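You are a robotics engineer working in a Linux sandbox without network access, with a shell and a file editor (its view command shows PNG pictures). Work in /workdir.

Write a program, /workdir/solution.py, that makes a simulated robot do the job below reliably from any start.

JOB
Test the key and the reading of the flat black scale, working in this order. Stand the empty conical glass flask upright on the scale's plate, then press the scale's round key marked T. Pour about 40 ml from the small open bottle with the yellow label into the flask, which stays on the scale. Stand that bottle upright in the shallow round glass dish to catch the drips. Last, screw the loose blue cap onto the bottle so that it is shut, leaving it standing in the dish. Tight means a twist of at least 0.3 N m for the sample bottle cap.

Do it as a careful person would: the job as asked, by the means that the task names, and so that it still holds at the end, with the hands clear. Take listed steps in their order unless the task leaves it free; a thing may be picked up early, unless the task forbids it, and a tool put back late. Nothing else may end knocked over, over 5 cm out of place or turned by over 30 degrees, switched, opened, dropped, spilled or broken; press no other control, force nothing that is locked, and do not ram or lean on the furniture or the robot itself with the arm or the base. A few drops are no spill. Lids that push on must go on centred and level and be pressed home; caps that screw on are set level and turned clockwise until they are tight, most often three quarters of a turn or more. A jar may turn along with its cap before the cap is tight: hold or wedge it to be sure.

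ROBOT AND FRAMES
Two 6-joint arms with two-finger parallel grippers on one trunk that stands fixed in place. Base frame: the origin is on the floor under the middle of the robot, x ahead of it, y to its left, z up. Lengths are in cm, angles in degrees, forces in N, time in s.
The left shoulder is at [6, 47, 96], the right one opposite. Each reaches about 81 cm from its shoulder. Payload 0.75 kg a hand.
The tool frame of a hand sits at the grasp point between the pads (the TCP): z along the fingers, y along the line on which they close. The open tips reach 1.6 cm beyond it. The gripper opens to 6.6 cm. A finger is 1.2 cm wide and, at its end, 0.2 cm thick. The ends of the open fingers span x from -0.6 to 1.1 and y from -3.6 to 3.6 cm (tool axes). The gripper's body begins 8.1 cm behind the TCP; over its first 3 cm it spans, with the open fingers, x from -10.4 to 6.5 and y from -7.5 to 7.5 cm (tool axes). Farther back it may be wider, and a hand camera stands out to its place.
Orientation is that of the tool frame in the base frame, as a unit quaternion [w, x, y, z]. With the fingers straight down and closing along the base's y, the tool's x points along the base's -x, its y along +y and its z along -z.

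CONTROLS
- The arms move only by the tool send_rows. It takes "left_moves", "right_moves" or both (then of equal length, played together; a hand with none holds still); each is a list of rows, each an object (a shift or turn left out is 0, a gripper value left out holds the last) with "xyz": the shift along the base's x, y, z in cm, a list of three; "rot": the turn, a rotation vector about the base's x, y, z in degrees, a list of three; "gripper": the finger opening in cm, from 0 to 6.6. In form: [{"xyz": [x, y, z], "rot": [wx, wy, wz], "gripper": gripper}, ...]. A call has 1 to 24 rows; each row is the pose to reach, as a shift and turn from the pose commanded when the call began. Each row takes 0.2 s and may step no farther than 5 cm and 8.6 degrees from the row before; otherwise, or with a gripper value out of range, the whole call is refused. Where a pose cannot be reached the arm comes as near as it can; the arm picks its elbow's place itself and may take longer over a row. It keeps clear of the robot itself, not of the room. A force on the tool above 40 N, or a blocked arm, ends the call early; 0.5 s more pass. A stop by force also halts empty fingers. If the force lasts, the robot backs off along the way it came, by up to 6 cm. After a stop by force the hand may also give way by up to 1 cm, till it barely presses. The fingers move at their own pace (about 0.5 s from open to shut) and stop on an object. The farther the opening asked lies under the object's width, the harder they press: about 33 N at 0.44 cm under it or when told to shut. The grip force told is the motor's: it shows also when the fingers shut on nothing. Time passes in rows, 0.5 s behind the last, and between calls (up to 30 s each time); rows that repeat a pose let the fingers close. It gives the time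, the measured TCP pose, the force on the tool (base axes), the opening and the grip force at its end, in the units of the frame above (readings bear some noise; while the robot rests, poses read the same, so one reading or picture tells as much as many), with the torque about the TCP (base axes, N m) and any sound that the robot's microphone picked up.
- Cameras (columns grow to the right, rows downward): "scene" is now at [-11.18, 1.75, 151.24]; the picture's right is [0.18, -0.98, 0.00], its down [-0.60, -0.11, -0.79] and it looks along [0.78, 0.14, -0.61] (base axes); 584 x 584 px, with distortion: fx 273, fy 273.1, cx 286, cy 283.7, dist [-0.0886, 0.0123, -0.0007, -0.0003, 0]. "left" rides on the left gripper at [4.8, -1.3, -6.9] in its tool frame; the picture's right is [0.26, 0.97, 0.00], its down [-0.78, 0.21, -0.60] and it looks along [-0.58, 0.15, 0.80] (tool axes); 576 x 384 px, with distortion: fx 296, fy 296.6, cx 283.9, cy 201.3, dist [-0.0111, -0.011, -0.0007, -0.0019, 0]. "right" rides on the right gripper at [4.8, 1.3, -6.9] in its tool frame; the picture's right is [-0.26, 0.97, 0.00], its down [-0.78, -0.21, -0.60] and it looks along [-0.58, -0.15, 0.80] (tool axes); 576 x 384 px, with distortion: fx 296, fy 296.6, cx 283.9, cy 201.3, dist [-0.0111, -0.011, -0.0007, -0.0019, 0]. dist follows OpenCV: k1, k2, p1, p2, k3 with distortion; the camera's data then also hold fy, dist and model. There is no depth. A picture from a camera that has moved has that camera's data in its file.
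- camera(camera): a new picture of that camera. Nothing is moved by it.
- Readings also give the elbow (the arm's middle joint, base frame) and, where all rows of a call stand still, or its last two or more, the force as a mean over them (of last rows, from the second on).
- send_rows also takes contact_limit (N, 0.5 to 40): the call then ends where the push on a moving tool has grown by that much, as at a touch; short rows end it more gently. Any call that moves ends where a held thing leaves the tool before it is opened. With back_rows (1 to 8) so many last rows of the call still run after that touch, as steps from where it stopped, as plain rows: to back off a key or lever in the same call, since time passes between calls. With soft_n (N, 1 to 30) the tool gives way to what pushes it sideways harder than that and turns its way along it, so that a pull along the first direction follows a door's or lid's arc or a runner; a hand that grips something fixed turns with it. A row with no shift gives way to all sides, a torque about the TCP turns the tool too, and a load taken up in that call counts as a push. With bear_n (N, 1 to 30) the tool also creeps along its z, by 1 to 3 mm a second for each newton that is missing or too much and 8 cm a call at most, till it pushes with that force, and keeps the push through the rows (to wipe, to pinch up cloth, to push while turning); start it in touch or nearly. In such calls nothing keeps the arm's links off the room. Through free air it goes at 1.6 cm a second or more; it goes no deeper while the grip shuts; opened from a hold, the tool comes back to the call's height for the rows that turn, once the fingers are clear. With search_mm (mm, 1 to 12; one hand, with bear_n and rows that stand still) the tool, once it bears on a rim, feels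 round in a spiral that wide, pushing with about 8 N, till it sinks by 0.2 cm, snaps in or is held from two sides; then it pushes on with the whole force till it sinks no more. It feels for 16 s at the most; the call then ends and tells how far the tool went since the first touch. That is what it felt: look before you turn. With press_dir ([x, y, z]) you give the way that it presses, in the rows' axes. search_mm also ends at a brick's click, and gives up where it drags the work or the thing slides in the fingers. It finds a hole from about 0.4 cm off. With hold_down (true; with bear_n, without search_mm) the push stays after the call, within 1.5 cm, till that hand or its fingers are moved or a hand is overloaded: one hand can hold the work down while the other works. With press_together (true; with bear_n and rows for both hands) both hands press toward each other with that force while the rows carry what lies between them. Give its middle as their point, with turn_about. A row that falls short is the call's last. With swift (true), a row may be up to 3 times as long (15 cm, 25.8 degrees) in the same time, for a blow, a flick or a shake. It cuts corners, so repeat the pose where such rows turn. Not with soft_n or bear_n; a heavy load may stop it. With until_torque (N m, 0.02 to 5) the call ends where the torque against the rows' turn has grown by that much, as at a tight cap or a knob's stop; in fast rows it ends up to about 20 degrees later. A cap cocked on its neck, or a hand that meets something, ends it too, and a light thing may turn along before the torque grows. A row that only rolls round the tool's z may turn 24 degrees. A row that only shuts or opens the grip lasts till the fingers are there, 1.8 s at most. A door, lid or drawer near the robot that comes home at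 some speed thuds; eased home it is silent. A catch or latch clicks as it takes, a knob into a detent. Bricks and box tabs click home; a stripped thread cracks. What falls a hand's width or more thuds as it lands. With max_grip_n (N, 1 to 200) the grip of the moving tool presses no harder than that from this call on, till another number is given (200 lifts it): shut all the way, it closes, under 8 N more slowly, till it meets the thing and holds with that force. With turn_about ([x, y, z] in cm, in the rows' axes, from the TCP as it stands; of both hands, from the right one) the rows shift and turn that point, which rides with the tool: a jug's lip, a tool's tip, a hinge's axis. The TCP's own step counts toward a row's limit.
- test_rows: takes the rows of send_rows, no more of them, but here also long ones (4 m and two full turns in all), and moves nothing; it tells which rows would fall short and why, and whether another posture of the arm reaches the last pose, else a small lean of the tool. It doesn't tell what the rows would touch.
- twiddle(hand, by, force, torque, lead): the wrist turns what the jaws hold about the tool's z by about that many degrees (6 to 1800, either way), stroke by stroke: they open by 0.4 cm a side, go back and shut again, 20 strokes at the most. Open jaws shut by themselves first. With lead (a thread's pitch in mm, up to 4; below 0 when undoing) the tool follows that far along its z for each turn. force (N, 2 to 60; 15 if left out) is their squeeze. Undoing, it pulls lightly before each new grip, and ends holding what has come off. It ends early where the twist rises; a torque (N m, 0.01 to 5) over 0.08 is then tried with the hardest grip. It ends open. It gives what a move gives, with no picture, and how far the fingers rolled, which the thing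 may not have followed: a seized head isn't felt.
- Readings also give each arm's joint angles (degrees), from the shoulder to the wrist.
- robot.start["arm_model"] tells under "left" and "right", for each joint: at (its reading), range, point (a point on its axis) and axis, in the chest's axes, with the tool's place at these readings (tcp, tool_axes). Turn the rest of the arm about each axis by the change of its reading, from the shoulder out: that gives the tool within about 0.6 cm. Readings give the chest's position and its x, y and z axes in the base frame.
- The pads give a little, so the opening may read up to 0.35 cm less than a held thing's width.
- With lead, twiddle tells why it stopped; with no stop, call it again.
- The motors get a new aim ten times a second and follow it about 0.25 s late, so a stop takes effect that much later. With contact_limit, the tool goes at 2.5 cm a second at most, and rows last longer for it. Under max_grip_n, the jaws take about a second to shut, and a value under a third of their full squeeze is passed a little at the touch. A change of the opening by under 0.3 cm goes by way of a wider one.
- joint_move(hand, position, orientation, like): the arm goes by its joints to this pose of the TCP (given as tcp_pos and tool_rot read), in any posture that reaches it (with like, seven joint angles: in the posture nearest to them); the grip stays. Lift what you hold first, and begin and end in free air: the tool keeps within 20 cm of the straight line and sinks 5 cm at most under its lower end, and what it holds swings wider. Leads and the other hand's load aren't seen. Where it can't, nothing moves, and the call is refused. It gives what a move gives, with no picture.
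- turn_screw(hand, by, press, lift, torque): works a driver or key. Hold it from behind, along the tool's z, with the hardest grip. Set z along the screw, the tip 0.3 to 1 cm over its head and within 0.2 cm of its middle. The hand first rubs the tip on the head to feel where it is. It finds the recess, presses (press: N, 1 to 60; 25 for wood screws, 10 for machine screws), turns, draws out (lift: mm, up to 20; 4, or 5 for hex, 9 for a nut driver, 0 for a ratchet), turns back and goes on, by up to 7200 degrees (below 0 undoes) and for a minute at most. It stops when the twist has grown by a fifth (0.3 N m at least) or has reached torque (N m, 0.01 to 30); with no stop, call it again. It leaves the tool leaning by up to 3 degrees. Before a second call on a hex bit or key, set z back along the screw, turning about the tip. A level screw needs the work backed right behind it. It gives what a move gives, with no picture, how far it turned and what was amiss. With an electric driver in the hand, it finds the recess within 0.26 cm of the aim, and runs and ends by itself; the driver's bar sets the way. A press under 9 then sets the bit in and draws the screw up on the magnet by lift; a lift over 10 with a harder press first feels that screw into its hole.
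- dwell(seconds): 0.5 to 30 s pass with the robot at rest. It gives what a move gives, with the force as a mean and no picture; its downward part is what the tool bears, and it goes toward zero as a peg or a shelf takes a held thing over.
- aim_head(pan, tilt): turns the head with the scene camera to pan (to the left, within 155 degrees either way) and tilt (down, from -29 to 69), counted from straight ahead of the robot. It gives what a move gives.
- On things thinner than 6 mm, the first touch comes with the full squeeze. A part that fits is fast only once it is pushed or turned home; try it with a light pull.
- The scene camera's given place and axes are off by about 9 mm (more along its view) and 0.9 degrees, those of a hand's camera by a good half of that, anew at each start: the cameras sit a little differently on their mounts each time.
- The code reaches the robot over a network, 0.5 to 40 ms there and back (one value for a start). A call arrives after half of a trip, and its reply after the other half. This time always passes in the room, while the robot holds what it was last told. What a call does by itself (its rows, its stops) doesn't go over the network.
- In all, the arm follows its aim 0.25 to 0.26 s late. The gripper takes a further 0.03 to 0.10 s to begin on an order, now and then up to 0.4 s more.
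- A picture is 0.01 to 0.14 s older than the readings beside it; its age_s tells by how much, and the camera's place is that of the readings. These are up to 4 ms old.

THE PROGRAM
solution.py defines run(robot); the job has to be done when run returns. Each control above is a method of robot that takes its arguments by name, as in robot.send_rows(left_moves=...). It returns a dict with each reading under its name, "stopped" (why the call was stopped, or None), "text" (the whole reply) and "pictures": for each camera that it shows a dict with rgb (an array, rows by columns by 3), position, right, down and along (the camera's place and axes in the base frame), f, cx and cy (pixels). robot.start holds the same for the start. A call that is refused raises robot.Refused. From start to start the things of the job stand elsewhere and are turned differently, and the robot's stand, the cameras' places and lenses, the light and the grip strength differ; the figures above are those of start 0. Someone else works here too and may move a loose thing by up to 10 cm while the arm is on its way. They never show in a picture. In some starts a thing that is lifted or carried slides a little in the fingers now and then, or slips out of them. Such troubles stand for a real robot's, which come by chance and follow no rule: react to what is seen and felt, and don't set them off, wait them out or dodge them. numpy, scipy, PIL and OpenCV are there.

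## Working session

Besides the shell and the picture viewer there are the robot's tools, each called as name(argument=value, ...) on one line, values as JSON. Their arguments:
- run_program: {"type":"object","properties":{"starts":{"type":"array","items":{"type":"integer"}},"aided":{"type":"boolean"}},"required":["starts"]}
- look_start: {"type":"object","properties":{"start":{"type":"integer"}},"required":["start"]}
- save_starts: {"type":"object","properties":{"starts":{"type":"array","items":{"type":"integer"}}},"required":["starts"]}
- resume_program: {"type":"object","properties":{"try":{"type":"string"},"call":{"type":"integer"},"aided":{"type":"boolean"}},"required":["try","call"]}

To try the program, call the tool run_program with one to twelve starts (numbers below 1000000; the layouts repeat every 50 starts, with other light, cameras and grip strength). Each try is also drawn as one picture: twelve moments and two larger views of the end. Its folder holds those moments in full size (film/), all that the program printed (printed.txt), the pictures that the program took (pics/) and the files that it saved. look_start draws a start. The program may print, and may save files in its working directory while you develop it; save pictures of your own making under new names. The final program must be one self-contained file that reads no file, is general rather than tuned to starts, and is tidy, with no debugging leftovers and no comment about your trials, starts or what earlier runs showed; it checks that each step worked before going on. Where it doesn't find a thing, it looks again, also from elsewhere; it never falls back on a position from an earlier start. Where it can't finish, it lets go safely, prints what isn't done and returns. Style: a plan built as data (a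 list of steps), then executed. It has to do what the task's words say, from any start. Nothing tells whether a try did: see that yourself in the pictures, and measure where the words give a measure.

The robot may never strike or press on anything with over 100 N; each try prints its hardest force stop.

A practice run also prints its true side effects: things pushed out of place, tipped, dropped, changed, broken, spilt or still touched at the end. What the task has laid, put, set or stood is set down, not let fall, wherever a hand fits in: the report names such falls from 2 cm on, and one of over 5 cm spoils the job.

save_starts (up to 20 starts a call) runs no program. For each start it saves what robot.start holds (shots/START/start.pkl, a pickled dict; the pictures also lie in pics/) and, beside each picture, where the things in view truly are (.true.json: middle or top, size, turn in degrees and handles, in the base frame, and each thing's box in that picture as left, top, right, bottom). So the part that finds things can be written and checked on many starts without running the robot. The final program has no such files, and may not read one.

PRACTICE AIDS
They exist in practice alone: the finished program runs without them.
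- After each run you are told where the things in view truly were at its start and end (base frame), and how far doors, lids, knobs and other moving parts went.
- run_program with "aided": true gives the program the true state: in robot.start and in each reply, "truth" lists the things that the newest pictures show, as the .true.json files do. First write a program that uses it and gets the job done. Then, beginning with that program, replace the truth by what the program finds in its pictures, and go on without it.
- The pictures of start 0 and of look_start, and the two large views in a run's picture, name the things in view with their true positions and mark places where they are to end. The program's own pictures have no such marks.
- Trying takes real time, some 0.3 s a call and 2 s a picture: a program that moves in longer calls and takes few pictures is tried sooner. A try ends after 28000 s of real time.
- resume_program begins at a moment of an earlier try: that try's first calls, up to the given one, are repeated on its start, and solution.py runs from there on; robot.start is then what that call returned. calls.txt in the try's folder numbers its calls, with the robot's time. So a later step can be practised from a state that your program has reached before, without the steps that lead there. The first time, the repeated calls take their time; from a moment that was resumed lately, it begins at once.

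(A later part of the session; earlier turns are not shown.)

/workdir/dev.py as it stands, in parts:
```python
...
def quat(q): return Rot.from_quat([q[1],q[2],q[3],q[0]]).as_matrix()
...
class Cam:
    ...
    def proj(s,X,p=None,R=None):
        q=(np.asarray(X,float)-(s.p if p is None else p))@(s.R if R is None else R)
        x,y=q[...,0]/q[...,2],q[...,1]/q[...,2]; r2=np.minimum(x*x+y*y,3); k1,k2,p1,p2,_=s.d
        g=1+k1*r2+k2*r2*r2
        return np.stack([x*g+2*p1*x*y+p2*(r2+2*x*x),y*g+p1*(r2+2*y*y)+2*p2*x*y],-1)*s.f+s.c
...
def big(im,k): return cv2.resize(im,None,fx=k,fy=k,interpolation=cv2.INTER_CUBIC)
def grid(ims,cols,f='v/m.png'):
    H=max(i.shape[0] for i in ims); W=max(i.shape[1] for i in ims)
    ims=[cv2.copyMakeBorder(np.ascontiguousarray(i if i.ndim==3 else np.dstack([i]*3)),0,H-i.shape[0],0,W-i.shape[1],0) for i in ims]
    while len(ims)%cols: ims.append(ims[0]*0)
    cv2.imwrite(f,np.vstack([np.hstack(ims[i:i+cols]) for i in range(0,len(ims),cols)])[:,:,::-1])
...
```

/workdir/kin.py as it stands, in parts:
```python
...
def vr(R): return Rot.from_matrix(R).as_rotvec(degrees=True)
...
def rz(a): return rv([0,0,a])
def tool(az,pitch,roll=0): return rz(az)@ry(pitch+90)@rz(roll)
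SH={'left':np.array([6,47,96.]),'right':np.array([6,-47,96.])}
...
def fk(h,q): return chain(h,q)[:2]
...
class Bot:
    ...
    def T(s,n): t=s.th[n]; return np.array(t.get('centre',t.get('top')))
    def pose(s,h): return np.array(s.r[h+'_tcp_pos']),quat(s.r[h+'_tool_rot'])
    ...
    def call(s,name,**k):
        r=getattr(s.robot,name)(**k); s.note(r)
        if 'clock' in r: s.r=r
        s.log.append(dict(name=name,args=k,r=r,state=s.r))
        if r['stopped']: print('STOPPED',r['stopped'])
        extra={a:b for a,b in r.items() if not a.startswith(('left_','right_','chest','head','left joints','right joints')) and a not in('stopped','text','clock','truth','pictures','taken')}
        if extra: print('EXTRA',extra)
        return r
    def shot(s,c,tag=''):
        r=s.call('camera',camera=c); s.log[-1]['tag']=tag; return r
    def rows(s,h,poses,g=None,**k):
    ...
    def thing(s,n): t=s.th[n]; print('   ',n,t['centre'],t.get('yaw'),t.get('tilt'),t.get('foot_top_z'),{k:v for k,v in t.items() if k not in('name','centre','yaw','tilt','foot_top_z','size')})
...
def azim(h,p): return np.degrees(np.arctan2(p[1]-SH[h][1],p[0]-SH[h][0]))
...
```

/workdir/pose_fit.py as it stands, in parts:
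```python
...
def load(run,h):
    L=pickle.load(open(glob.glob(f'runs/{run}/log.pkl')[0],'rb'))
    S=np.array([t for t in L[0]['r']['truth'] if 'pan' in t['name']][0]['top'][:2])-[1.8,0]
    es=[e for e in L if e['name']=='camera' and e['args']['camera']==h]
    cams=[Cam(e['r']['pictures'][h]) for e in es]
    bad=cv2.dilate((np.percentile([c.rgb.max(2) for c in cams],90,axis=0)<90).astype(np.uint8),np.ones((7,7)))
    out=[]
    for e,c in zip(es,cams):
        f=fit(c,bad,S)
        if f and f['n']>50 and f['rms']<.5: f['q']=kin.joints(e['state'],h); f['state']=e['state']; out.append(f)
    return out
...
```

```bash
cd /workdir; head -24 runs/006*/printed.txt
```

```text
0 [-0.06 -0.02  1.02 -0.26 -0.03  0.3 ] [ 49.85 -10.27 107.22] [-9.9, -11.2, -3.1] [-0.17, 0.33, 0.01]
0 [-0.05  0.02  0.94 -0.28  0.02  0.32] [ 49.86 -10.25 107.24] [-9.8, -10.0, -2.2] [-0.17, 0.31, 0.01]
0.2 [-0.11  0.16  0.84 -0.12 -0.29  0.16] [ 49.74 -10.13 107.25] [-4.7, -4.4, -0.4] [0.05, -0.04, -0.01]
0.2 [-0.04  0.38  0.66 -0.31 -0.58  0.35] [ 49.6   -9.94 107.23] [4.0, 2.1, 3.6] [-0.01, 0.11, 0.03]
0.2 [-0.09  0.52  0.7   0.01 -0.69  0.14] [ 49.39  -9.85 107.08] [2.0, 0.7, 1.1] [0.19, -0.14, -0.01]
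0.2 [-0.04  0.82  0.38 -0.33 -0.5   0.44] [ 49.24  -9.73 106.97] [2.8, 2.4, 1.8] [0.16, -0.23, 0.02]
0.4 [-0.22  1.17  0.37  0.39 -0.67 -0.03] [ 48.87  -9.58 106.66] [9.6, 7.1, 4.1] [0.16, -0.31, 0.02]
0.4 [-0.12  1.6   0.05  0.38  0.04 -0.42] [ 48.33  -9.39 106.28] [7.6, 4.9, 0.0] [0.22, -0.19, -0.02]
0.4 [-0.11  1.93  0.14  0.25 -0.34 -0.25] [ 47.95  -9.22 105.97] [13.2, 10.4, 2.9] [0.15, -0.06, -0.02]
0.4 [-0.    2.36 -0.05 -0.34 -0.34  0.43] [ 47.58  -9.05 105.68] [15.9, 13.4, 0.7] [0.3, -0.19, 0.02]
0.4 [-0.01  2.23  0.06 -0.12 -0.11  0.11] [ 46.99  -9.01 105.65] [15.7, 13.8, 2.8] [-0.02, 0.03, 0.01]
0.4 [-0.15  2.24  0.    0.17 -0.26 -0.03] [ 46.6   -8.94 105.71] [14.3, 13.1, 0.9] [0.12, -0.32, 0.05]
0.1 [-0.07  2.18  0.22  0.02 -0.29  0.29] [ 46.4   -8.94 105.61] [15.2, 13.0, 2.0] [0.0, -0.02, 0.01]
0.1 [-0.06  2.21  0.18 -0.07 -0.26  0.39] [ 46.29  -8.92 105.59] [15.9, 14.1, 3.5] [0.01, 0.1, 0.0]
0.1 [ 0.01  2.03  0.58 -0.32 -0.71  0.56] [ 46.12  -8.92 105.57] [15.5, 13.1, 3.9] [-0.05, 0.15, 0.02]
-0.2 [ 0.19  1.84  0.69 -0.16 -0.32  0.53] [ 46.1   -8.92 105.58] [7.9, 8.7, -0.9] [-0.05, -0.04, -0.02]
-0.2 [ 0.22  1.64  0.84  0.05 -0.06  0.44] [ 46.19  -9.01 105.61] [2.7, 2.4, -2.8] [-0.23, 0.26, -0.03]
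-0.2 [ 0.24  1.41  1.02 -0.05  0.04  0.52] [ 46.34  -9.13 105.68] [-4.6, -3.8, -7.3] [-0.16, 0.04, -0.02]
-0.2 [ 0.13  1.21  0.89  0.37  0.32 -0.14] [ 46.55  -9.23 105.91] [-7.3, -6.1, -6.3] [-0.31, 0.19, -0.01]
-0.4 [0.23 0.86 0.91 0.08 0.15 0.27] [ 46.98  -9.3  106.29] [-7.9, -7.0, -5.3] [-0.14, 0.31, 0.02]
-0.4 [ 0.21  0.4   1.19  0.12 -0.03 -0.02] [ 47.38  -9.49 106.58] [-11.0, -7.9, -4.4] [-0.29, 0.25, 0.02]
-0.4 [0.26 0.03 1.01 0.22 0.26 0.24] [ 47.75  -9.59 107.03] [-13.0, -11.8, -3.7] [-0.15, 0.31, 0.02]
-0.4 [ 0.21 -0.01  1.05  0.42  0.15 -0.13] [ 48.24  -9.69 107.09] [-12.3, -9.5, -2.7] [-0.29, 0.24, -0.02]
-0.4 [ 0.27 -0.1   1.12  0.08  0.11  0.04] [ 48.7   -9.82 107.16] [-13.1, -10.6, -3.4] [-0.18, 0.34, 0.01]
```

```bash
cd /workdir; cat > kin2.py <<'E'
def band(h,q):
    d=np.linalg.norm((fk(h,q)[0]-SH[h])[:2])
    return np.array([-.1,-.1,0,0,-.3,-.1]),np.array([.15,.038*d,1.,0,.2,.1])
def q5(h,p,pitch,roll=0,off=(0,0,0)):
    p=np.array(p,float); az=azim(h,p)
    for _ in range(6): t=p-tool(az,pitch,roll)@off; az=azim(h,t)
    w=t-L3*tool(az,pitch)[:,2]-SH[h]; d=np.linalg.norm(w); c=(d*d-L1*L1-L2*L2)/(2*L1*L2)
    assert c<1,('reach',p,pitch)
    b=np.arccos(c); q2=np.degrees(np.arccos(w[2]/d)-np.arctan2(L2*np.sin(b),L1+L2*c))-A1; q3=np.degrees(b)+A1
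    return np.array([az,q2,q3,0,pitch-(q2+q3-90),roll])
class Arm:
    def __init__(s,b,h):
        s.b,s.h=b,h; s.lag=np.array([0,.3,.3,0,0,0]); s.goal=b.q(h); s.aim=s.goal-s.lag
    def play(s,Q,g=None,sync=True,**k):
        b,h=s.b,s.h; prev=b.q(h) if sync else s.goal; P=[]; b.cmd[h]=fk(h,s.aim)
        for q in Q:
            lo,hi=band(h,q); d=q-prev; s.lag=np.where(d>.05,lo,np.where(d<-.05,hi,s.lag)); prev=np.where(abs(d)>.05,q,prev); P.append(fk(h,q-s.lag))
        r=b.rows(h,P,g,**k); s.goal=Q[-1]
        if r['stopped']: s.lag=np.zeros(6); s.goal=b.q(h)
        s.aim=(b.q(h) if sync else s.goal)-s.lag
        return r
    def to(s,q,g=None,speed=1,fine=0,sync=True,**k):
        q0=s.b.q(s.h) if sync else s.goal; (p0,R0),(p1,R1)=fk(s.h,q0),fk(s.h,q)
        n=int(max(np.linalg.norm(p1-p0)/2,np.linalg.norm(vr(R1@R0.T))/4,abs(q-q0)[:3].max()/4)/speed)+1
        r=s.play([q0+(q-q0)*i/n for i in range(1,n+1)],g,sync,**k)
        for _ in range(fine):
            if np.linalg.norm(s.b.pose(s.h)[0]-p1)>.12: r=s.play([q])
        return r
    def grip(s,g,**k):
        s.b.cmd[s.h]=fk(s.h,s.aim); return s.b.grip(s.h,g,**k)
    def show(s,tag=''):
        b,h=s.b,s.h; r=b.r; print(tag,'t',r['clock'],'n',len(b.log),'p',b.pose(h)[0],'err',b.pose(h)[0]-fk(h,s.goal)[0],'F',r[h+'_wrist_force'],'M',r[h+'_torque'],'op',r[h+'_opening'],r[h+'_gripper_force'])
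F_,B_,D_,C_,K_='conical flask','sample bottle','glass dish','sample bottle cap','bench scale tare button'
def xy(p,z): return np.array([p[0],p[1],z])
def out(h,p): return rz(azim(h,p))[:,0]
E
cat > e3.py <<'E'
def main(b):
    L,R=Arm(b,'left'),Arm(b,'right'); P=b.T('bench scale pan'); h='left'
    for _ in range(2):
        f=b.T(F_); L.to(q5(h,xy(f,108)-7*out(h,f),65)); b.call('dwell',seconds=2); b.shot(h,'flask high')
    f=b.T(F_); L.to(q5(h,xy(f,103)-6*out(h,f),40),fine=1); L.show(); b.shot(h,'flask pre')
    L.to(q5(h,xy(f,102.3),40),speed=.5,fine=1); L.show(); b.shot(h,'flask at')
    L.grip(0,max_grip_n=20); L.show('grip'); b.shot(h,'flask held'); b.thing(F_)
    L.to(q5(h,xy(f,106),40),speed=.5); L.show('lift'); b.shot(h,'flask held'); b.thing(F_)
    L.to(q5(h,xy(P,106),40),fine=1); L.show('over'); b.shot(h,'flask held'); b.shot('scene'); b.thing(F_)
    for z in np.arange(105.2,103,-.3):
        L.to(q5(h,xy(P,z),40),sync=False); L.show('down'); b.thing(F_)
    L.grip(6.6); L.to(q5(h,xy(P,106)-7*out(h,P),40),speed=.5,sync=False); b.shot(h,'placed'); b.thing(F_)
    L.to(q5(h,xy(P,116)-17*out(h,P)+[-5,0,0],70)); b.shot(h,'watch'); b.shot('scene')
    h='right'; K=P+[-10.4,-5.5,.3]; tip=(.25,0,1.6)
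    R.to(q5(h,xy(K,112)-8*out(h,K),70)); b.shot(h,'key high')
    R.to(q5(h,K+[0,0,3],60,0,tip),g=0,fine=1); b.shot(h,'key'); R.show()
    for z in (1,.6,.3,0,-.3,-.6,-.9,-1.2):
        R.to(q5(h,K+[0,0,z],60,0,tip),sync=False); R.show('key'); print(b.th.get(K_,{}).get('now'))
        if z in(.6,-.6): b.shot(h,'key'); b.shot('left')
    R.to(q5(h,K+[0,0,3],60,0,tip),sync=False); b.shot('left')
    R.to(q5(h,xy(K,112)-8*out(h,K),70),g=6.6)
    for _ in range(2):
        f=b.T(B_); R.to(q5(h,xy(f,104)-6*out(h,f),70)); b.call('dwell',seconds=2); b.shot(h,'bottle high')
    f=b.T(B_); R.to(q5(h,xy(f,97)-7*out(h,f),40),fine=1); R.show(); b.shot(h,'bottle pre')
    R.to(q5(h,xy(f,94),40),speed=.5,fine=1); R.show(); b.shot(h,'bottle at'); b.thing(B_)
    R.grip(0,max_grip_n=200); R.show('grip'); b.shot(h,'bottle held'); b.thing(B_)
    R.to(q5(h,xy(f,98),40),speed=.5); R.show('lift'); b.shot(h,'bottle held'); b.thing(B_)
E
cat kin.py kin2.py e3.py > solution.py
```

```text
(no output)
```

run_program(starts=[0,4], aided=true)

```text
start 0: the program ran to its end; ended at 68 s after 68 calls; force stops 0; side effects: sample bottle is still touched; picture: runs/007_start0/film.png
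truly, at the start (base frame, cm): conical flask middle [46.0, 25.6, 97.2], turned 119.0 degrees; bench scale pan top [55.8, 5.0, 91.8], turned -90.0 degrees; sample bottle middle [49.7, -22.8, 94.7], turned 91.0 degrees; glass dish middle [38.6, -15.2, 90.7], turned -75.0 degrees; hood light switch middle [55.9, 50.0, 130.0], turned to 14.0 degrees (shut -14.0, open 14.0); fan switch middle [55.9, 50.0, 137.0], turned to 14.0 degrees (shut -14.0, open 14.0)
truly, at the end (base frame, cm): conical flask middle [55.7, 5.2, 99.0], turned 107.0 degrees; bench scale pan top [55.8, 5.0, 91.8], turned -90.0 degrees; bench scale tare button middle [45.4, -0.5, 91.9], slid to -0.0 (shut 0.0, open 0.2); sample bottle middle [49.5, -22.3, 98.5], turned 92.0 degrees; glass dish middle [38.6, -15.2, 90.7], turned -75.0 degrees; sample bottle cap middle [37.5, 0.0, 91.2], turned -90.0 degrees; memory module middle [71.2, -9.5, 90.5], turned -85.0 degrees; bench scale middle [54.0, 5.0, 90.9], turned -90.0 degrees; intake tray middle [74.5, -10.0, 91.6], turned -86.0 degrees; memory module middle [72.9, -37.8, 91.9], turned -116.0 degrees; memory module middle [74.6, -10.2, 90.5], turned -87.0 degrees; memory module middle [73.5, -39.0, 91.9], turned -116.0 degrees; laptop memory module middle [78.3, -13.5, 90.5], turned -84.0 degrees; memory module middle [73.8, -40.9, 93.3], turned -116.0 degrees; slotted board rack middle [74.4, -39.7, 91.5], turned -116.0 degrees; memory module middle [76.9, -39.7, 91.9], turned -116.0 degrees
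truly, parts that move: hood light switch turns from -14 (shut) to 14 (open) degrees: 14 at the start, 14 to 14 on the way, 14 at the end; fan switch turns from -14 (shut) to 14 (open) degrees: 14 at the start, 14 to 14 on the way, 14 at the end; bench scale tare button slides from 0 (shut) to 2 (open) mm: -0 at the start, -0 to 2 on the way, -0 at the end; stirrer speed dial turns from 0 (shut) to 270 (open) degrees: 0 at the start, 0 to 0 on the way, 0 at the end
04.29] err [ 0.1  -0.06  0.29] F [4.9, -4.3, 7.8] M [0.36, 0.35, -0.03] op 3.25 18.2
    conical flask [55.5, 5.0, 99.2] 107.0 2 [91.7, 106.6] {}
down t 25.7 n 25 p [ 56.02   4.88 104.26] err [ 0.22 -0.12  0.56] F [11.0, -8.8, 11.9] M [0.24, 0.41, -0.08] op 3.25 18.4
    conical flask [55.6, 5.0, 99.2] 108.0 2 [91.7, 106.6] {}
down t 26.6 n 26 p [ 56.07   4.86 104.25] err [ 0.27 -0.14  0.85] F [10.7, -9.4, 14.2] M [0.25, 0.45, -0.09] op 3.25 17.6
    conical flask [55.6, 5.0, 99.2] 108.0 2 [91.7, 106.6] {}
down t 27.4 n 27 p [ 56.14   4.9  104.24] err [ 0.34 -0.1   1.14] F [14.0, -10.8, 14.7] M [0.18, 0.39, -0.05] op 3.25 18.3
    conical flask [55.6, 5.0, 99.1] 108.0 2 [91.7, 106.6] {}
    conical flask [55.7, 5.2, 99.0] 108.0 0 [91.8, 106.3] {}
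 t 41.2 n 38 p [45.15 -0.96 96.44] err [ 0.13 -0.01 -0.17] F [-14.4, -17.4, -2.2] M [-0.24, 0.36, 0.06] op 0.0 25.2
key t 42.0 n 39 p [45.17 -1.03 94.7 ] err [ 0.15 -0.08  0.09] F [3.3, 3.9, 7.0] M [-0.31, 0.24, 0.02] op 0.0 26.2
-0.0
key t 42.7 n 40 p [45.11 -1.07 94.23] err [ 0.09 -0.12  0.02] F [1.7, 2.5, 6.1] M [-0.37, 0.21, 0.01] op 0.0 25.7
-0.0
key t 43.5 n 43 p [45.14 -1.04 94.08] err [ 0.12 -0.09  0.17] F [2.5, 4.0, 7.2] M [-0.41, 0.26, 0.0] op 0.0 25.9
0.0
EXTRA {'heard': 'click'}
key t 44.2 n 44 p [45.18 -1.02 93.88] err [ 0.16 -0.07  0.27] F [6.7, 8.7, 10.2] M [-0.41, 0.28, 0.0] op 0.0 25.6
0.2
key t 44.9 n 45 p [45.22 -0.95 93.85] err [ 0.2  -0.    0.54] F [6.6, 8.2, 12.0] M [-0.47, 0.32, -0.02] op 0.0 26.0
0.2
key t 45.7 n 46 p [45.26 -0.91 93.84] err [0.24 0.04 0.83] F [7.6, 9.6, 15.3] M [-0.45, 0.43, -0.04] op 0.0 25.5
0.2
key t 46.5 n 49 p [45.3  -0.89 93.84] err [0.28 0.06 1.13] F [7.1, 8.5, 17.2] M [-0.47, 0.37, -0.06] op 0.0 25.3
0.2
key t 47.2 n 50 p [45.31 -0.88 93.83] err [0.29 0.07 1.42] F [6.0, 8.6, 18.1] M [-0.45, 0.4, 0.0] op 0.0 26.1
0.2
 t 63.2 n 61 p [ 43.55 -26.16  96.82] err [-0.03  0.03 -0.18] F [2.3, 2.1, 7.5] M [-0.27, 0.3, -0.02] op 6.59 0.1
 t 65.3 n 63 p [ 49.69 -22.87  93.92] err [-0.01 -0.07 -0.08] F [-12.0, -7.1, 1.5] M [-0.16, 0.47, -0.01] op 6.59 0.1
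    sample bottle [49.7, -22.7, 94.7] 92.0 0 [90.0, 99.3] {}
grip t 66.5 n 65 p [ 49.83 -22.89  93.94] err [ 0.13 -0.09 -0.06] F [-13.6, -6.8, 0.0] M [0.05, -0.25, 0.03] op 5.46 33.4
    sample bottle [49.6, -22.4, 94.7] 92.0 0 [90.0, 99.4] {}
lift t 68.0 n 67 p [ 49.73 -22.8   97.71] err [ 0.03 -0.   -0.29] F [-1.4, -0.7, -13.1] M [0.19, -0.33, 0.02] op 5.46 33.1
    sample bottle [49.5, -22.3, 98.5] 92.0 1 [93.7, 103.2] {}

start 4: the program ran to its end; ended at 67 s after 70 calls; force stops 0; side effects: sample bottle is still touched; picture: runs/007_start4/film.png
truly, at the start (base frame, cm): conical flask middle [45.4, 29.2, 97.2], turned 124.0 degrees; bench scale pan top [50.8, 0.0, 91.8], turned -90.0 degrees; bench scale tare button middle [40.4, -5.5, 91.9], slid to -0.0 (shut 0.0, open 0.2); sample bottle middle [49.9, -22.6, 94.7], turned 54.0 degrees; glass dish middle [36.7, -20.3, 90.7], turned 16.0 degrees; hood light switch middle [50.9, 45.0, 130.0], turned to 14.0 degrees (shut -14.0, open 14.0); fan switch middle [50.9, 45.0, 137.0], turned to 14.0 degrees (shut -14.0, open 14.0); memory module middle [68.8, -45.9, 93.3], turned -116.0 degrees
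truly, at the end (base frame, cm): conical flask middle [50.8, 0.0, 99.0], turned 103.0 degrees; bench scale pan top [50.8, 0.0, 91.8], turned -90.0 degrees; bench scale tare button middle [40.4, -5.5, 91.9], slid to -0.0 (shut 0.0, open 0.2); sample bottle middle [49.7, -21.7, 98.8], turned 58.0 degrees; glass dish middle [36.7, -20.3, 90.7], turned 16.0 degrees; memory module middle [66.2, -14.5, 90.5], turned -85.0 degrees; intake tray middle [69.5, -15.0, 91.6], turned -86.0 degrees; memory module middle [69.6, -15.2, 90.5], turned -87.0 degrees; bench scale middle [49.0, 0.0, 90.9], turned -90.0 degrees; sample bottle cap middle [32.5, -5.0, 91.2], turned -90.0 degrees; laptop memory module middle [73.3, -18.5, 90.5], turned -84.0 degrees; laptop memory module middle [72.8, -10.5, 90.5], turned -86.0 degrees; memory module middle [67.9, -42.8, 91.9], turned -116.0 degrees; memory module middle [68.5, -44.0, 91.9], turned -116.0 degrees; slotted board rack middle [69.4, -44.7, 91.5], turned -116.0 degrees; memory module middle [68.8, -45.9, 93.3], turned -116.0 degrees
truly, parts that move: bench scale tare button slides from 0 (shut) to 2 (open) mm: -0 at the start, -0 to 2 on the way, -0 at the end; hood light switch turns from -14 (shut) to 14 (open) degrees: 14 at the start, 14 to 14 on the way, 14 at the end; fan switch turns from -14 (shut) to 14 (open) degrees: 14 at the start, 14 to 14 on the way, 14 at the end; stirrer switch turns from -14 (shut) to 14 (open) degrees: -14 at the start, -14 to -14 on the way, -14 at the end; stirrer speed dial turns from 0 (shut) to 270 (open) degrees: 0 at the start, 0 to 0 on the way, 0 at the end
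 -0.01 104.11] err [ 0.32 -0.01  0.11] F [12.1, -13.7, 12.0] M [0.31, 0.42, -0.08] op 3.28 21.9
    conical flask [50.7, -0.2, 99.2] 103.0 2 [91.7, 106.7] {}
down t 25.2 n 26 p [ 51.13   0.05 104.12] err [0.33 0.05 0.42] F [13.0, -14.7, 12.5] M [0.29, 0.41, -0.07] op 3.28 21.8
    conical flask [50.7, -0.2, 99.2] 103.0 2 [91.7, 106.6] {}
down t 25.9 n 27 p [ 51.18   0.04 104.11] err [0.38 0.04 0.71] F [13.2, -15.1, 15.4] M [0.25, 0.42, -0.12] op 3.28 21.8
    conical flask [50.7, -0.2, 99.2] 103.0 2 [91.7, 106.6] {}
down t 26.7 n 28 p [ 51.23   0.01 104.12] err [0.43 0.01 1.02] F [12.3, -13.4, 14.8] M [0.25, 0.4, -0.08] op 3.28 21.8
    conical flask [50.7, -0.2, 99.2] 103.0 2 [91.7, 106.6] {}
    conical flask [50.8, 0.0, 99.0] 103.0 0 [91.8, 106.3] {}
 t 39.9 n 39 p [39.95 -6.04 96.18] err [-0.08 -0.09 -0.43] F [11.1, 15.2, -1.3] M [-0.07, 0.15, 0.05] op 0.0 15.2
key t 40.7 n 40 p [40.26 -5.89 95.11] err [0.23 0.06 0.5 ] F [0.1, 2.9, 6.8] M [-0.32, 0.13, -0.01] op 0.0 14.8
-0.0
key t 41.4 n 41 p [40.29 -5.91 94.77] err [0.26 0.04 0.56] F [0.8, 2.1, 6.3] M [-0.36, 0.22, -0.03] op 0.0 15.9
-0.0
key t 42.1 n 44 p [40.25 -5.98 94.43] err [ 0.22 -0.03  0.52] F [2.3, 1.8, 7.5] M [-0.34, 0.24, 0.01] op 0.0 15.5
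-0.0
key t 42.9 n 45 p [40.23 -5.94 94.12] err [0.2  0.01 0.51] F [1.1, 1.6, 6.6] M [-0.29, 0.24, 0.0] op 0.0 15.6
-0.0
key t 43.6 n 46 p [40.24 -5.97 93.91] err [ 0.21 -0.02  0.6 ] F [0.9, 3.1, 8.0] M [-0.36, 0.24, 0.02] op 0.0 15.0
0.04
EXTRA {'heard': 'click'}
key t 44.3 n 47 p [40.27 -5.96 93.76] err [ 0.24 -0.01  0.75] F [-0.3, 2.4, 8.2] M [-0.37, 0.24, -0.04] op 0.0 15.1
0.18
key t 45.0 n 50 p [40.29 -5.94 93.71] err [0.26 0.01 1.  ] F [3.1, 1.9, 12.1] M [-0.37, 0.32, 0.01] op 0.0 14.6
0.2
key t 45.8 n 51 p [40.32 -5.89 93.71] err [0.29 0.06 1.3 ] F [0.2, 1.1, 12.7] M [-0.39, 0.32, -0.03] op 0.0 15.5
0.2
 t 60.8 n 62 p [ 43.66 -25.95  97.12] err [-0.12  0.05  0.12] F [-3.0, -0.7, 2.9] M [0.11, -0.3, 0.05] op 6.59 0.1
 t 63.9 n 65 p [ 49.83 -22.78  93.65] err [-0.07 -0.18 -0.35] F [7.8, 4.3, -6.9] M [0.13, -0.35, 0.05] op 6.59 0.0
    sample bottle [50.0, -22.5, 94.7] 57.0 0 [90.0, 99.3] {}
grip t 65.0 n 67 p [ 49.75 -22.75  93.64] err [-0.15 -0.15 -0.36] F [4.6, 2.9, -2.2] M [0.22, -0.29, -0.07] op 5.42 22.0
    sample bottle [49.7, -22.0, 94.7] 58.0 0 [90.0, 99.4] {}
lift t 66.6 n 69 p [ 49.85 -22.39  97.8 ] err [-0.05  0.21 -0.2 ] F [0.5, 1.6, -12.1] M [0.14, -0.36, 0.05] op 5.42 22.4
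    sample bottle [49.7, -21.7, 98.8] 58.0 1 [94.1, 103.6] {}
```

```bash
cd /workdir; cat > sh.py <<'E'
import sys
from dev import *
# sh.py run cols scale [cam] [idx...]
L=pickle.load(open(glob.glob(f'runs/{sys.argv[1]}/log.pkl')[0],'rb')); k=float(sys.argv[3])
E=[e for e in L if e['name']=='camera' and (len(sys.argv)<5 or e['args']['camera'][0] in sys.argv[4])]
idx=eval(f'np.r_[{sys.argv[5]}]') if len(sys.argv)>5 else range(len(E)); ims=[]
for i in idx:
    if i>=len(E): break
    e=E[i]; im=cv2.resize(e['r']['pictures'][e['args']['camera']]['rgb'],None,fx=k,fy=k,interpolation=cv2.INTER_AREA if k<1 else cv2.INTER_CUBIC)
    cv2.putText(im,f"{i} {e.get('tag','')}",(5,15),0,.5,(255,0,0),1); ims.append(im)
grid(ims,int(sys.argv[2])); print(len(E))
E
python3 sh.py 007_start0 5 .65 lr 1:21
```

```text
22
```

View /workdir/v/m.png

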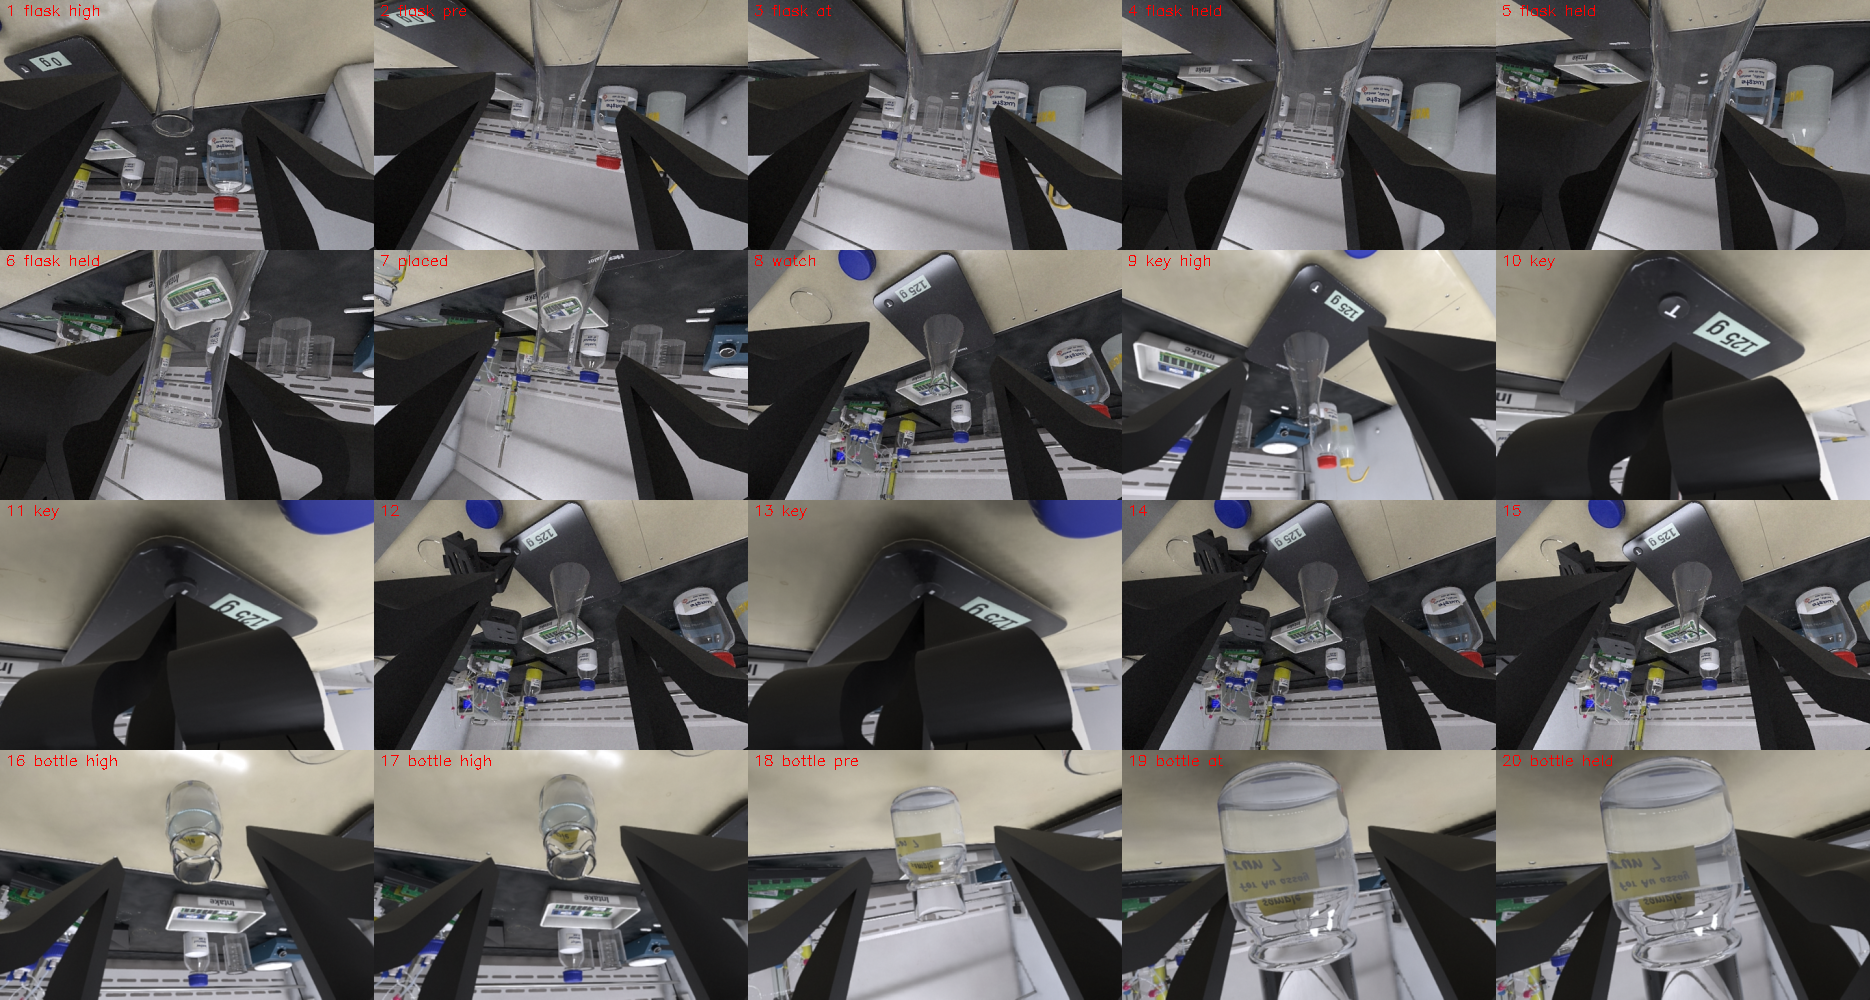

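```bash
cd /workdir; cat > e4.py <<'E'
def main(b):
    R=Arm(b,'right'); h='right'; b.shot('left'); b.shot('right'); F=b.T(F_); R.lag[1]=1.9
    p,Rm=b.pose(h); cen=(b.T(B_)-p)@Rm; ax=np.array([0,0,1.])@Rm; print(cen,ax)
    corr=np.zeros(3)
    def pour_q(tilt,lip,phi=10):
        th=np.arcsin(-ax[2]); ph=np.radians(phi)
        roll=-np.degrees(np.arccos((np.cos(np.radians(tilt))-np.sin(th)*np.sin(ph))/np.cos(th)/np.cos(ph)))
        T=tool(0,phi,roll); dn=-T[2]; dn=dn-ax*(dn@ax); dn/=np.linalg.norm(dn)
        q=q5(h,lip,phi,roll,cen+4.68*ax+1.8*dn); a=fk(h,q)[1]@ax; a[2]=0; a/=np.linalg.norm(a)
        return q5(h,lip-.5*a+corr,phi,roll,cen+4.68*ax+1.8*dn)
    R.to(q5(h,xy(p,110),40))
    R.to(pour_q(45,xy(F,112)),speed=.6); b.thing(B_); b.shot('left'); b.shot('right'); b.shot('scene')
    p,Rm=b.pose(h); corr=p+Rm@cen-b.T(B_); print('corr',corr)
    for t in range(56,92,2):
        R.to(pour_q(t,xy(F,108.3)),fine=1,speed=.5); b.shot('left',f'{t} a'); b.call('dwell',seconds=2); b.shot('left',f'{t} b'); R.show(t); b.thing(B_)
        if t in(70,80): b.shot('scene'); b.shot('right')
        if t==82: break
    R.to(pour_q(45,xy(F,111))); b.shot('left','back')
    D=b.T(D_); R.to(q5(h,xy(D,110),40)); b.shot('right'); b.shot('scene'); b.thing(B_)
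    for z in (98,96.5):
        R.to(q5(h,xy(b.T(D_),z),40),fine=1); b.call('dwell',seconds=2); b.shot('right'); b.shot('scene'); b.thing(B_); b.thing(D_)
    D=b.T(D_)+b.pose(h)[0]-b.T(B_)
    R.to(q5(h,xy(D,95),40),fine=1); b.shot('right')
    for z in np.arange(94.6,93.3,-.3):
        R.to(q5(h,xy(D,z),40),sync=False); R.show('down'); b.thing(B_)
    b.shot('right'); R.grip(6.6); R.to(q5(h,xy(D,97)-7*out(h,D),40),speed=.5,sync=False); b.shot(h); b.thing(B_); b.thing(D_)
    R.to(q5(h,xy(D,108)-5*out(h,D),90)); b.shot(h); b.shot('scene'); R.show()
E
cat kin.py kin2.py e4.py > solution.py
```

```text
(no output)
```

resume_program(try="runs/007_start0", call=68, aided=true)

```text
start 0: the program crashed; ended at 78 s after 10 calls; force stops 1, the hardest at 40 N; side effects: sample bottle tipped; sample bottle is still touched; flask is still touched; picture: runs/008_start0/film.png
truly, at the start (base frame, cm): conical flask middle [46.0, 25.6, 97.2], turned 119.0 degrees; bench scale pan top [55.8, 5.0, 91.8], turned -90.0 degrees; sample bottle middle [49.7, -22.8, 94.7], turned 91.0 degrees; glass dish middle [38.6, -15.2, 90.7], turned -75.0 degrees; hood light switch middle [55.9, 50.0, 130.0], turned to 14.0 degrees (shut -14.0, open 14.0); fan switch middle [55.9, 50.0, 137.0], turned to 14.0 degrees (shut -14.0, open 14.0)
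truly, at the end (base frame, cm): conical flask middle [55.6, 5.9, 99.3], turned 108.0 degrees; bench scale pan top [55.8, 5.0, 91.8], turned -90.0 degrees; bench scale tare button middle [45.4, -0.5, 91.9], slid to -0.0 (shut 0.0, open 0.2); sample bottle middle [60.9, 5.4, 109.2], turned 111.0 degrees; glass dish middle [38.6, -15.2, 90.7], turned -75.0 degrees; bench scale middle [54.0, 5.0, 90.9], turned -90.0 degrees; memory module middle [71.2, -9.5, 90.5], turned -85.0 degrees; waste bottle cap middle [76.5, 26.5, 106.4], turned -90.0 degrees; laptop memory module middle [77.8, -5.5, 90.5], turned -86.0 degrees; intake tray middle [74.5, -10.0, 91.6], turned -86.0 degrees; memory module middle [74.6, -10.2, 90.5], turned -87.0 degrees; waste bottle middle [76.5, 26.5, 98.6], turned -90.0 degrees; sample bottle cap middle [37.5, 0.0, 91.2], turned -90.0 degrees; lab beaker middle [91.0, 5.0, 94.7], turned 80.0 degrees; water bottle cap middle [91.5, -8.0, 102.9], turned -90.0 degrees; stirrer speed dial middle [90.0, 20.5, 95.2], turned to 0.0 degrees (shut 0.0, open 270.0)
truly, parts that move: hood light switch turns from -14 (shut) to 14 (open) degrees: 14 at the start, 14 to 14 on the way, 14 at the end; fan switch turns from -14 (shut) to 14 (open) degrees: 14 at the start, 14 to 14 on the way, 14 at the end; stirrer speed dial turns from 0 (shut) to 270 (open) degrees: 0 at the start, 0 to 0 on the way, 0 at the end; right waste cupboard door turns from 0 (shut) to 108 (open) degrees: 0 at the start, 0 to 0 on the way, 0 at the end; bench scale tare button slides from 0 (shut) to 2 (open) mm: -0 at the start, -0 to -0 on the way, -0 at the end
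[-0.61  0.53 -0.47] [-0.76  0.   -0.65]
    sample bottle [60.7, 5.6, 109.2] 111.0 45 [103.3, 115.2] {}
corr [ 0.29 -0.09 -0.1 ]
STOPPED stopped in row 3 (right hand): the force on the tool passed its limit at 40 N (the readings are from after the stop); the commanded pose is now the measured one
EXTRA {'stops so far': '1, the hardest at 40 N', 'stopped in row 3 (right hand)': 'the force on the tool passed its limit at 40 N (the readings are from after the stop); the commanded pose is now the measured one'}
Traceback (most recent call last):
  File "solution.py", line 89, in run
    try: main(b)
         ~~~~^^^
  File "solution.py", line 140, in main
    R.to(pour_q(t,xy(F,108.3)),fine=1,speed=.5); b.shot('left',f'{t} a'); b.call('dwell',seconds=2); b.shot('left',f'{t} b'); R.show(t); b.thing(B_)
    ~~~~^^^^^^^^^^^^^^^^^^^^^^^^^^^^^^^^^^^^^^^
  File "solution.py", line 117, in to
    if np.linalg.norm(s.b.pose(s.h)[0]-p1)>.12: r=s.play([q])
                                                  ~~~~~~^^^^^
  File "solution.py", line 108, in play
    r=b.rows(h,P,g,**k); s.goal=Q[-1]
  File "solution.py", line 60, in rows
    r=s.call('send_rows',**{h+'_moves':rows},**k)
  File "solution.py", line 46, in call
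    r=getattr(s.robot,name)(**k); s.note(r)
Refused: row 1 steps farther than a row can; nothing moved
```

```bash
cd /workdir; ls runs/008_start0/film; python3 - <<'E'
from dev import *
L=pickle.load(open('runs/008_start0/log.pkl','rb'))
E=[e['r']['pictures'][e['args']['camera']]['rgb'] for e in L if e['name']=='camera']
f=cv2.imread(sorted(glob.glob('runs/008_start0/film/*'))[-1])[:,:,::-1]
grid([E[0],E[2],E[3],big(E[4][220:348,250:442],3),big(f[220:348,250:442],3),big(E[2][130:258,200:392],3)[::-1,::-1]],3)
E
```

```text
00_0s.png
01_5s.png
02_16s.png
03_21s.png
04_27s.png
05_33s.png
06_46s.png
07_54s.png
08_59s.png
09_65s.png
10_77s.png
11_78s.png
```

View /workdir/v/m.png

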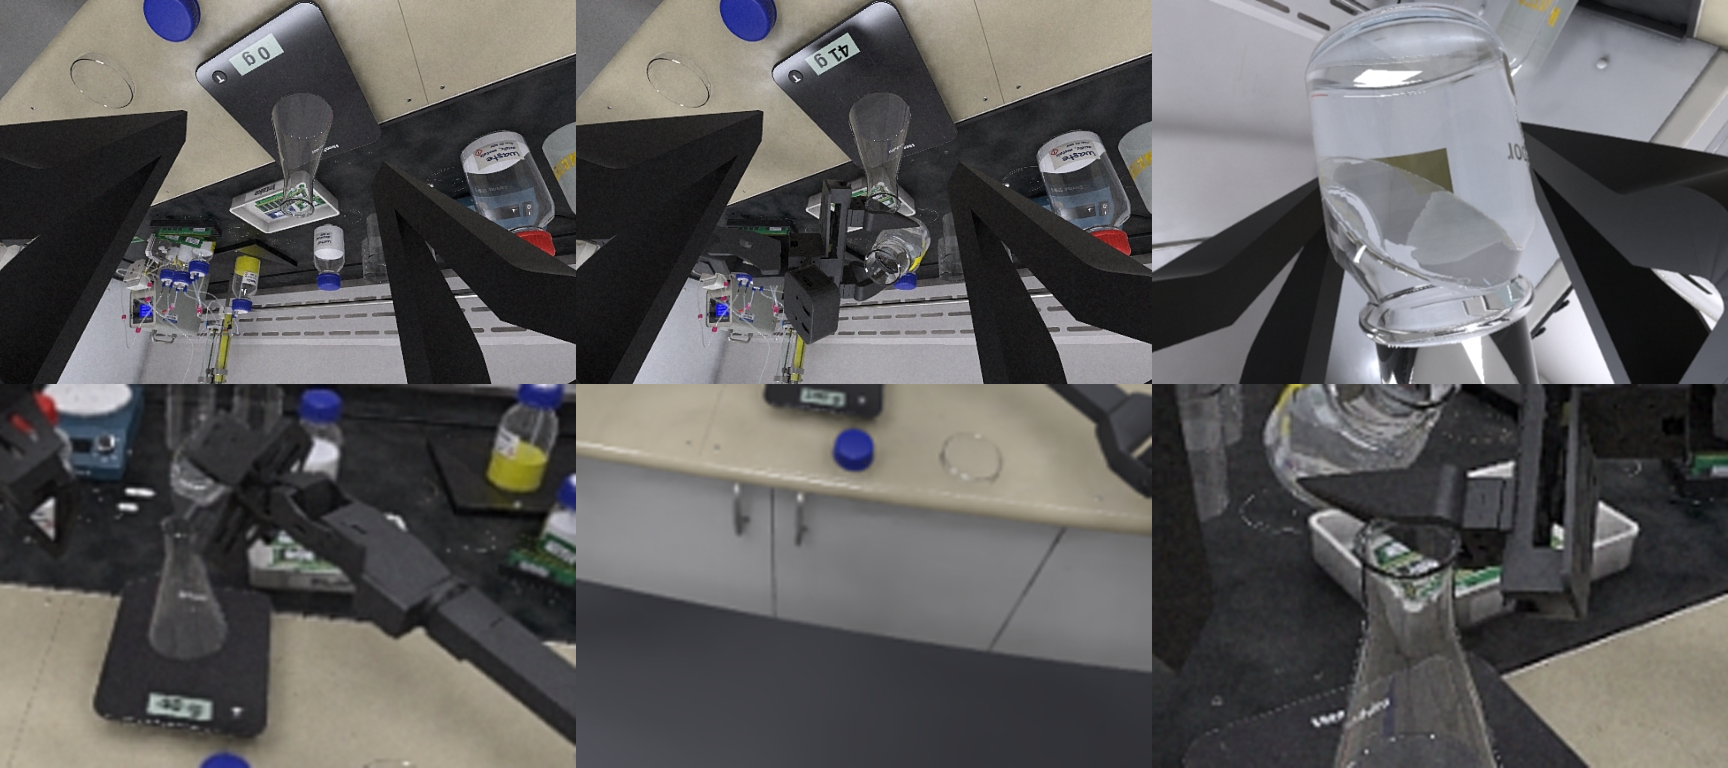

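```bash
cd /workdir
cat > e5.py <<'E'
def main(b):
    L,R=Arm(b,'left'),Arm(b,'right')
    L.to(q5('left',[36,12,118],85,0))
    for pitch,roll in [(0,0),(0,-40),(0,-130),(0,50),(20,-90)]:
        R.to(q5('right',[48,3,110],pitch,roll),g=5.45,fine=1); b.shot('left'); b.shot('scene')
    R.to(q5('right',[40,-35,104],90,0))
    for g in (6.6,5.5,4.4,3.3,2,1,0):
        R.grip(g); b.call('dwell',seconds=.5); b.shot('right',g)
    L.to(q5('left',[50,15,100],90,0))
    for g in (6.6,5.5,4.4,3.3,2,1,0):
        L.grip(g); b.call('dwell',seconds=.5); b.shot('left',g)
E
cat kin.py kin2.py e5.py > solution.py
```

```text
(no output)
```

run_program(starts=[37], aided=true)

```text
start 37: the program crashed; ended at 0 s after 0 calls; force stops 0; side effects: none; picture: runs/009_start37/film.png
truly, at the start (base frame, cm): conical flask middle [62.3, 24.2, 97.2], turned -123.0 degrees; bench scale pan top [65.8, 5.0, 91.8], turned -90.0 degrees; sample bottle middle [67.9, -17.8, 94.7], turned -14.0 degrees; glass dish middle [52.1, -19.6, 90.7], turned -24.0 degrees; hood light switch middle [65.9, 50.0, 130.0], turned to 14.0 degrees (shut -14.0, open 14.0); fan switch middle [65.9, 50.0, 137.0], turned to 14.0 degrees (shut -14.0, open 14.0)
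truly, at the end (base frame, cm): conical flask middle [62.3, 24.2, 97.2], turned -123.0 degrees; bench scale pan top [65.8, 5.0, 91.8], turned -90.0 degrees; sample bottle middle [67.9, -17.8, 94.7], turned -14.0 degrees; glass dish middle [52.1, -19.6, 90.7], turned -24.0 degrees; hood light switch middle [65.9, 50.0, 130.0], turned to 14.0 degrees (shut -14.0, open 14.0); fan switch middle [65.9, 50.0, 137.0], turned to 14.0 degrees (shut -14.0, open 14.0)
truly, parts that move: hood light switch turns from -14 (shut) to 14 (open) degrees: 14 at the start, 14 to 14 on the way, 14 at the end; fan switch turns from -14 (shut) to 14 (open) degrees: 14 at the start, 14 to 14 on the way, 14 at the end
Traceback (most recent call last):
  File "solution.py", line 89, in run
    try: main(b)
         ~~~~^^^
  File "solution.py", line 128, in main
    L.to(q5('left',[36,12,118],85,0))
         ~~^^^^^^^^^^^^^^^^^^^^^^^^^
  File "solution.py", line 98, in q5
    assert c<1,('reach',p,pitch)
           ^^^
AssertionError: ('reach', array([ 36.,  12., 118.]), 85)
```

```bash
cd /workdir; python3 - <<'E'
from dev import *
L=pickle.load(open(glob.glob('runs/009*/log.pkl')[0],'rb'))
E=[e for e in L if e['name']=='camera' and e['args']['camera']=='left']
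ims=[]
for e in E[1:5]:
    c=Cam(e['r']['pictures']['left']); s=e['state']; p,R=np.array(s['right_tcp_pos']),quat(s['right_tool_rot']); v=(c.p-p)@R; print(v)
    k=1 if abs(v[0])>abs(v[1]) else 0
    a=np.arange(-12,12,.04); z=np.arange(-14,4,.04); X=p+a[:,None,None]*R[:,k]+z[None,:,None]*R[:,2]
    uv=c.proj(X).astype(np.float32); im=cv2.remap(c.rgb,uv[...,0],uv[...,1],cv2.INTER_CUBIC); im=(255*(im/255)**.55).astype(np.uint8)
    for i in range(0,600,50): cv2.putText(im,'xy'[k]+str(i//25-12),(0,i+4),0,.4,(255,0,0)); im[i,::4,0]=255
    for i in range(0,450,50): cv2.putText(im,str(i//25-14),(i,595),0,.4,(255,0,0)); im[::4,i,0]=255
    ims.append(im)
grid(ims,4)
E
```

```text
Traceback (most recent call last):
  File "<stdin>", line 13, in <module>
  File "/workdir/dev.py", line 38, in grid
    H=max(i.shape[0] for i in ims); W=max(i.shape[1] for i in ims)
ValueError: max() iterable argument is empty
```

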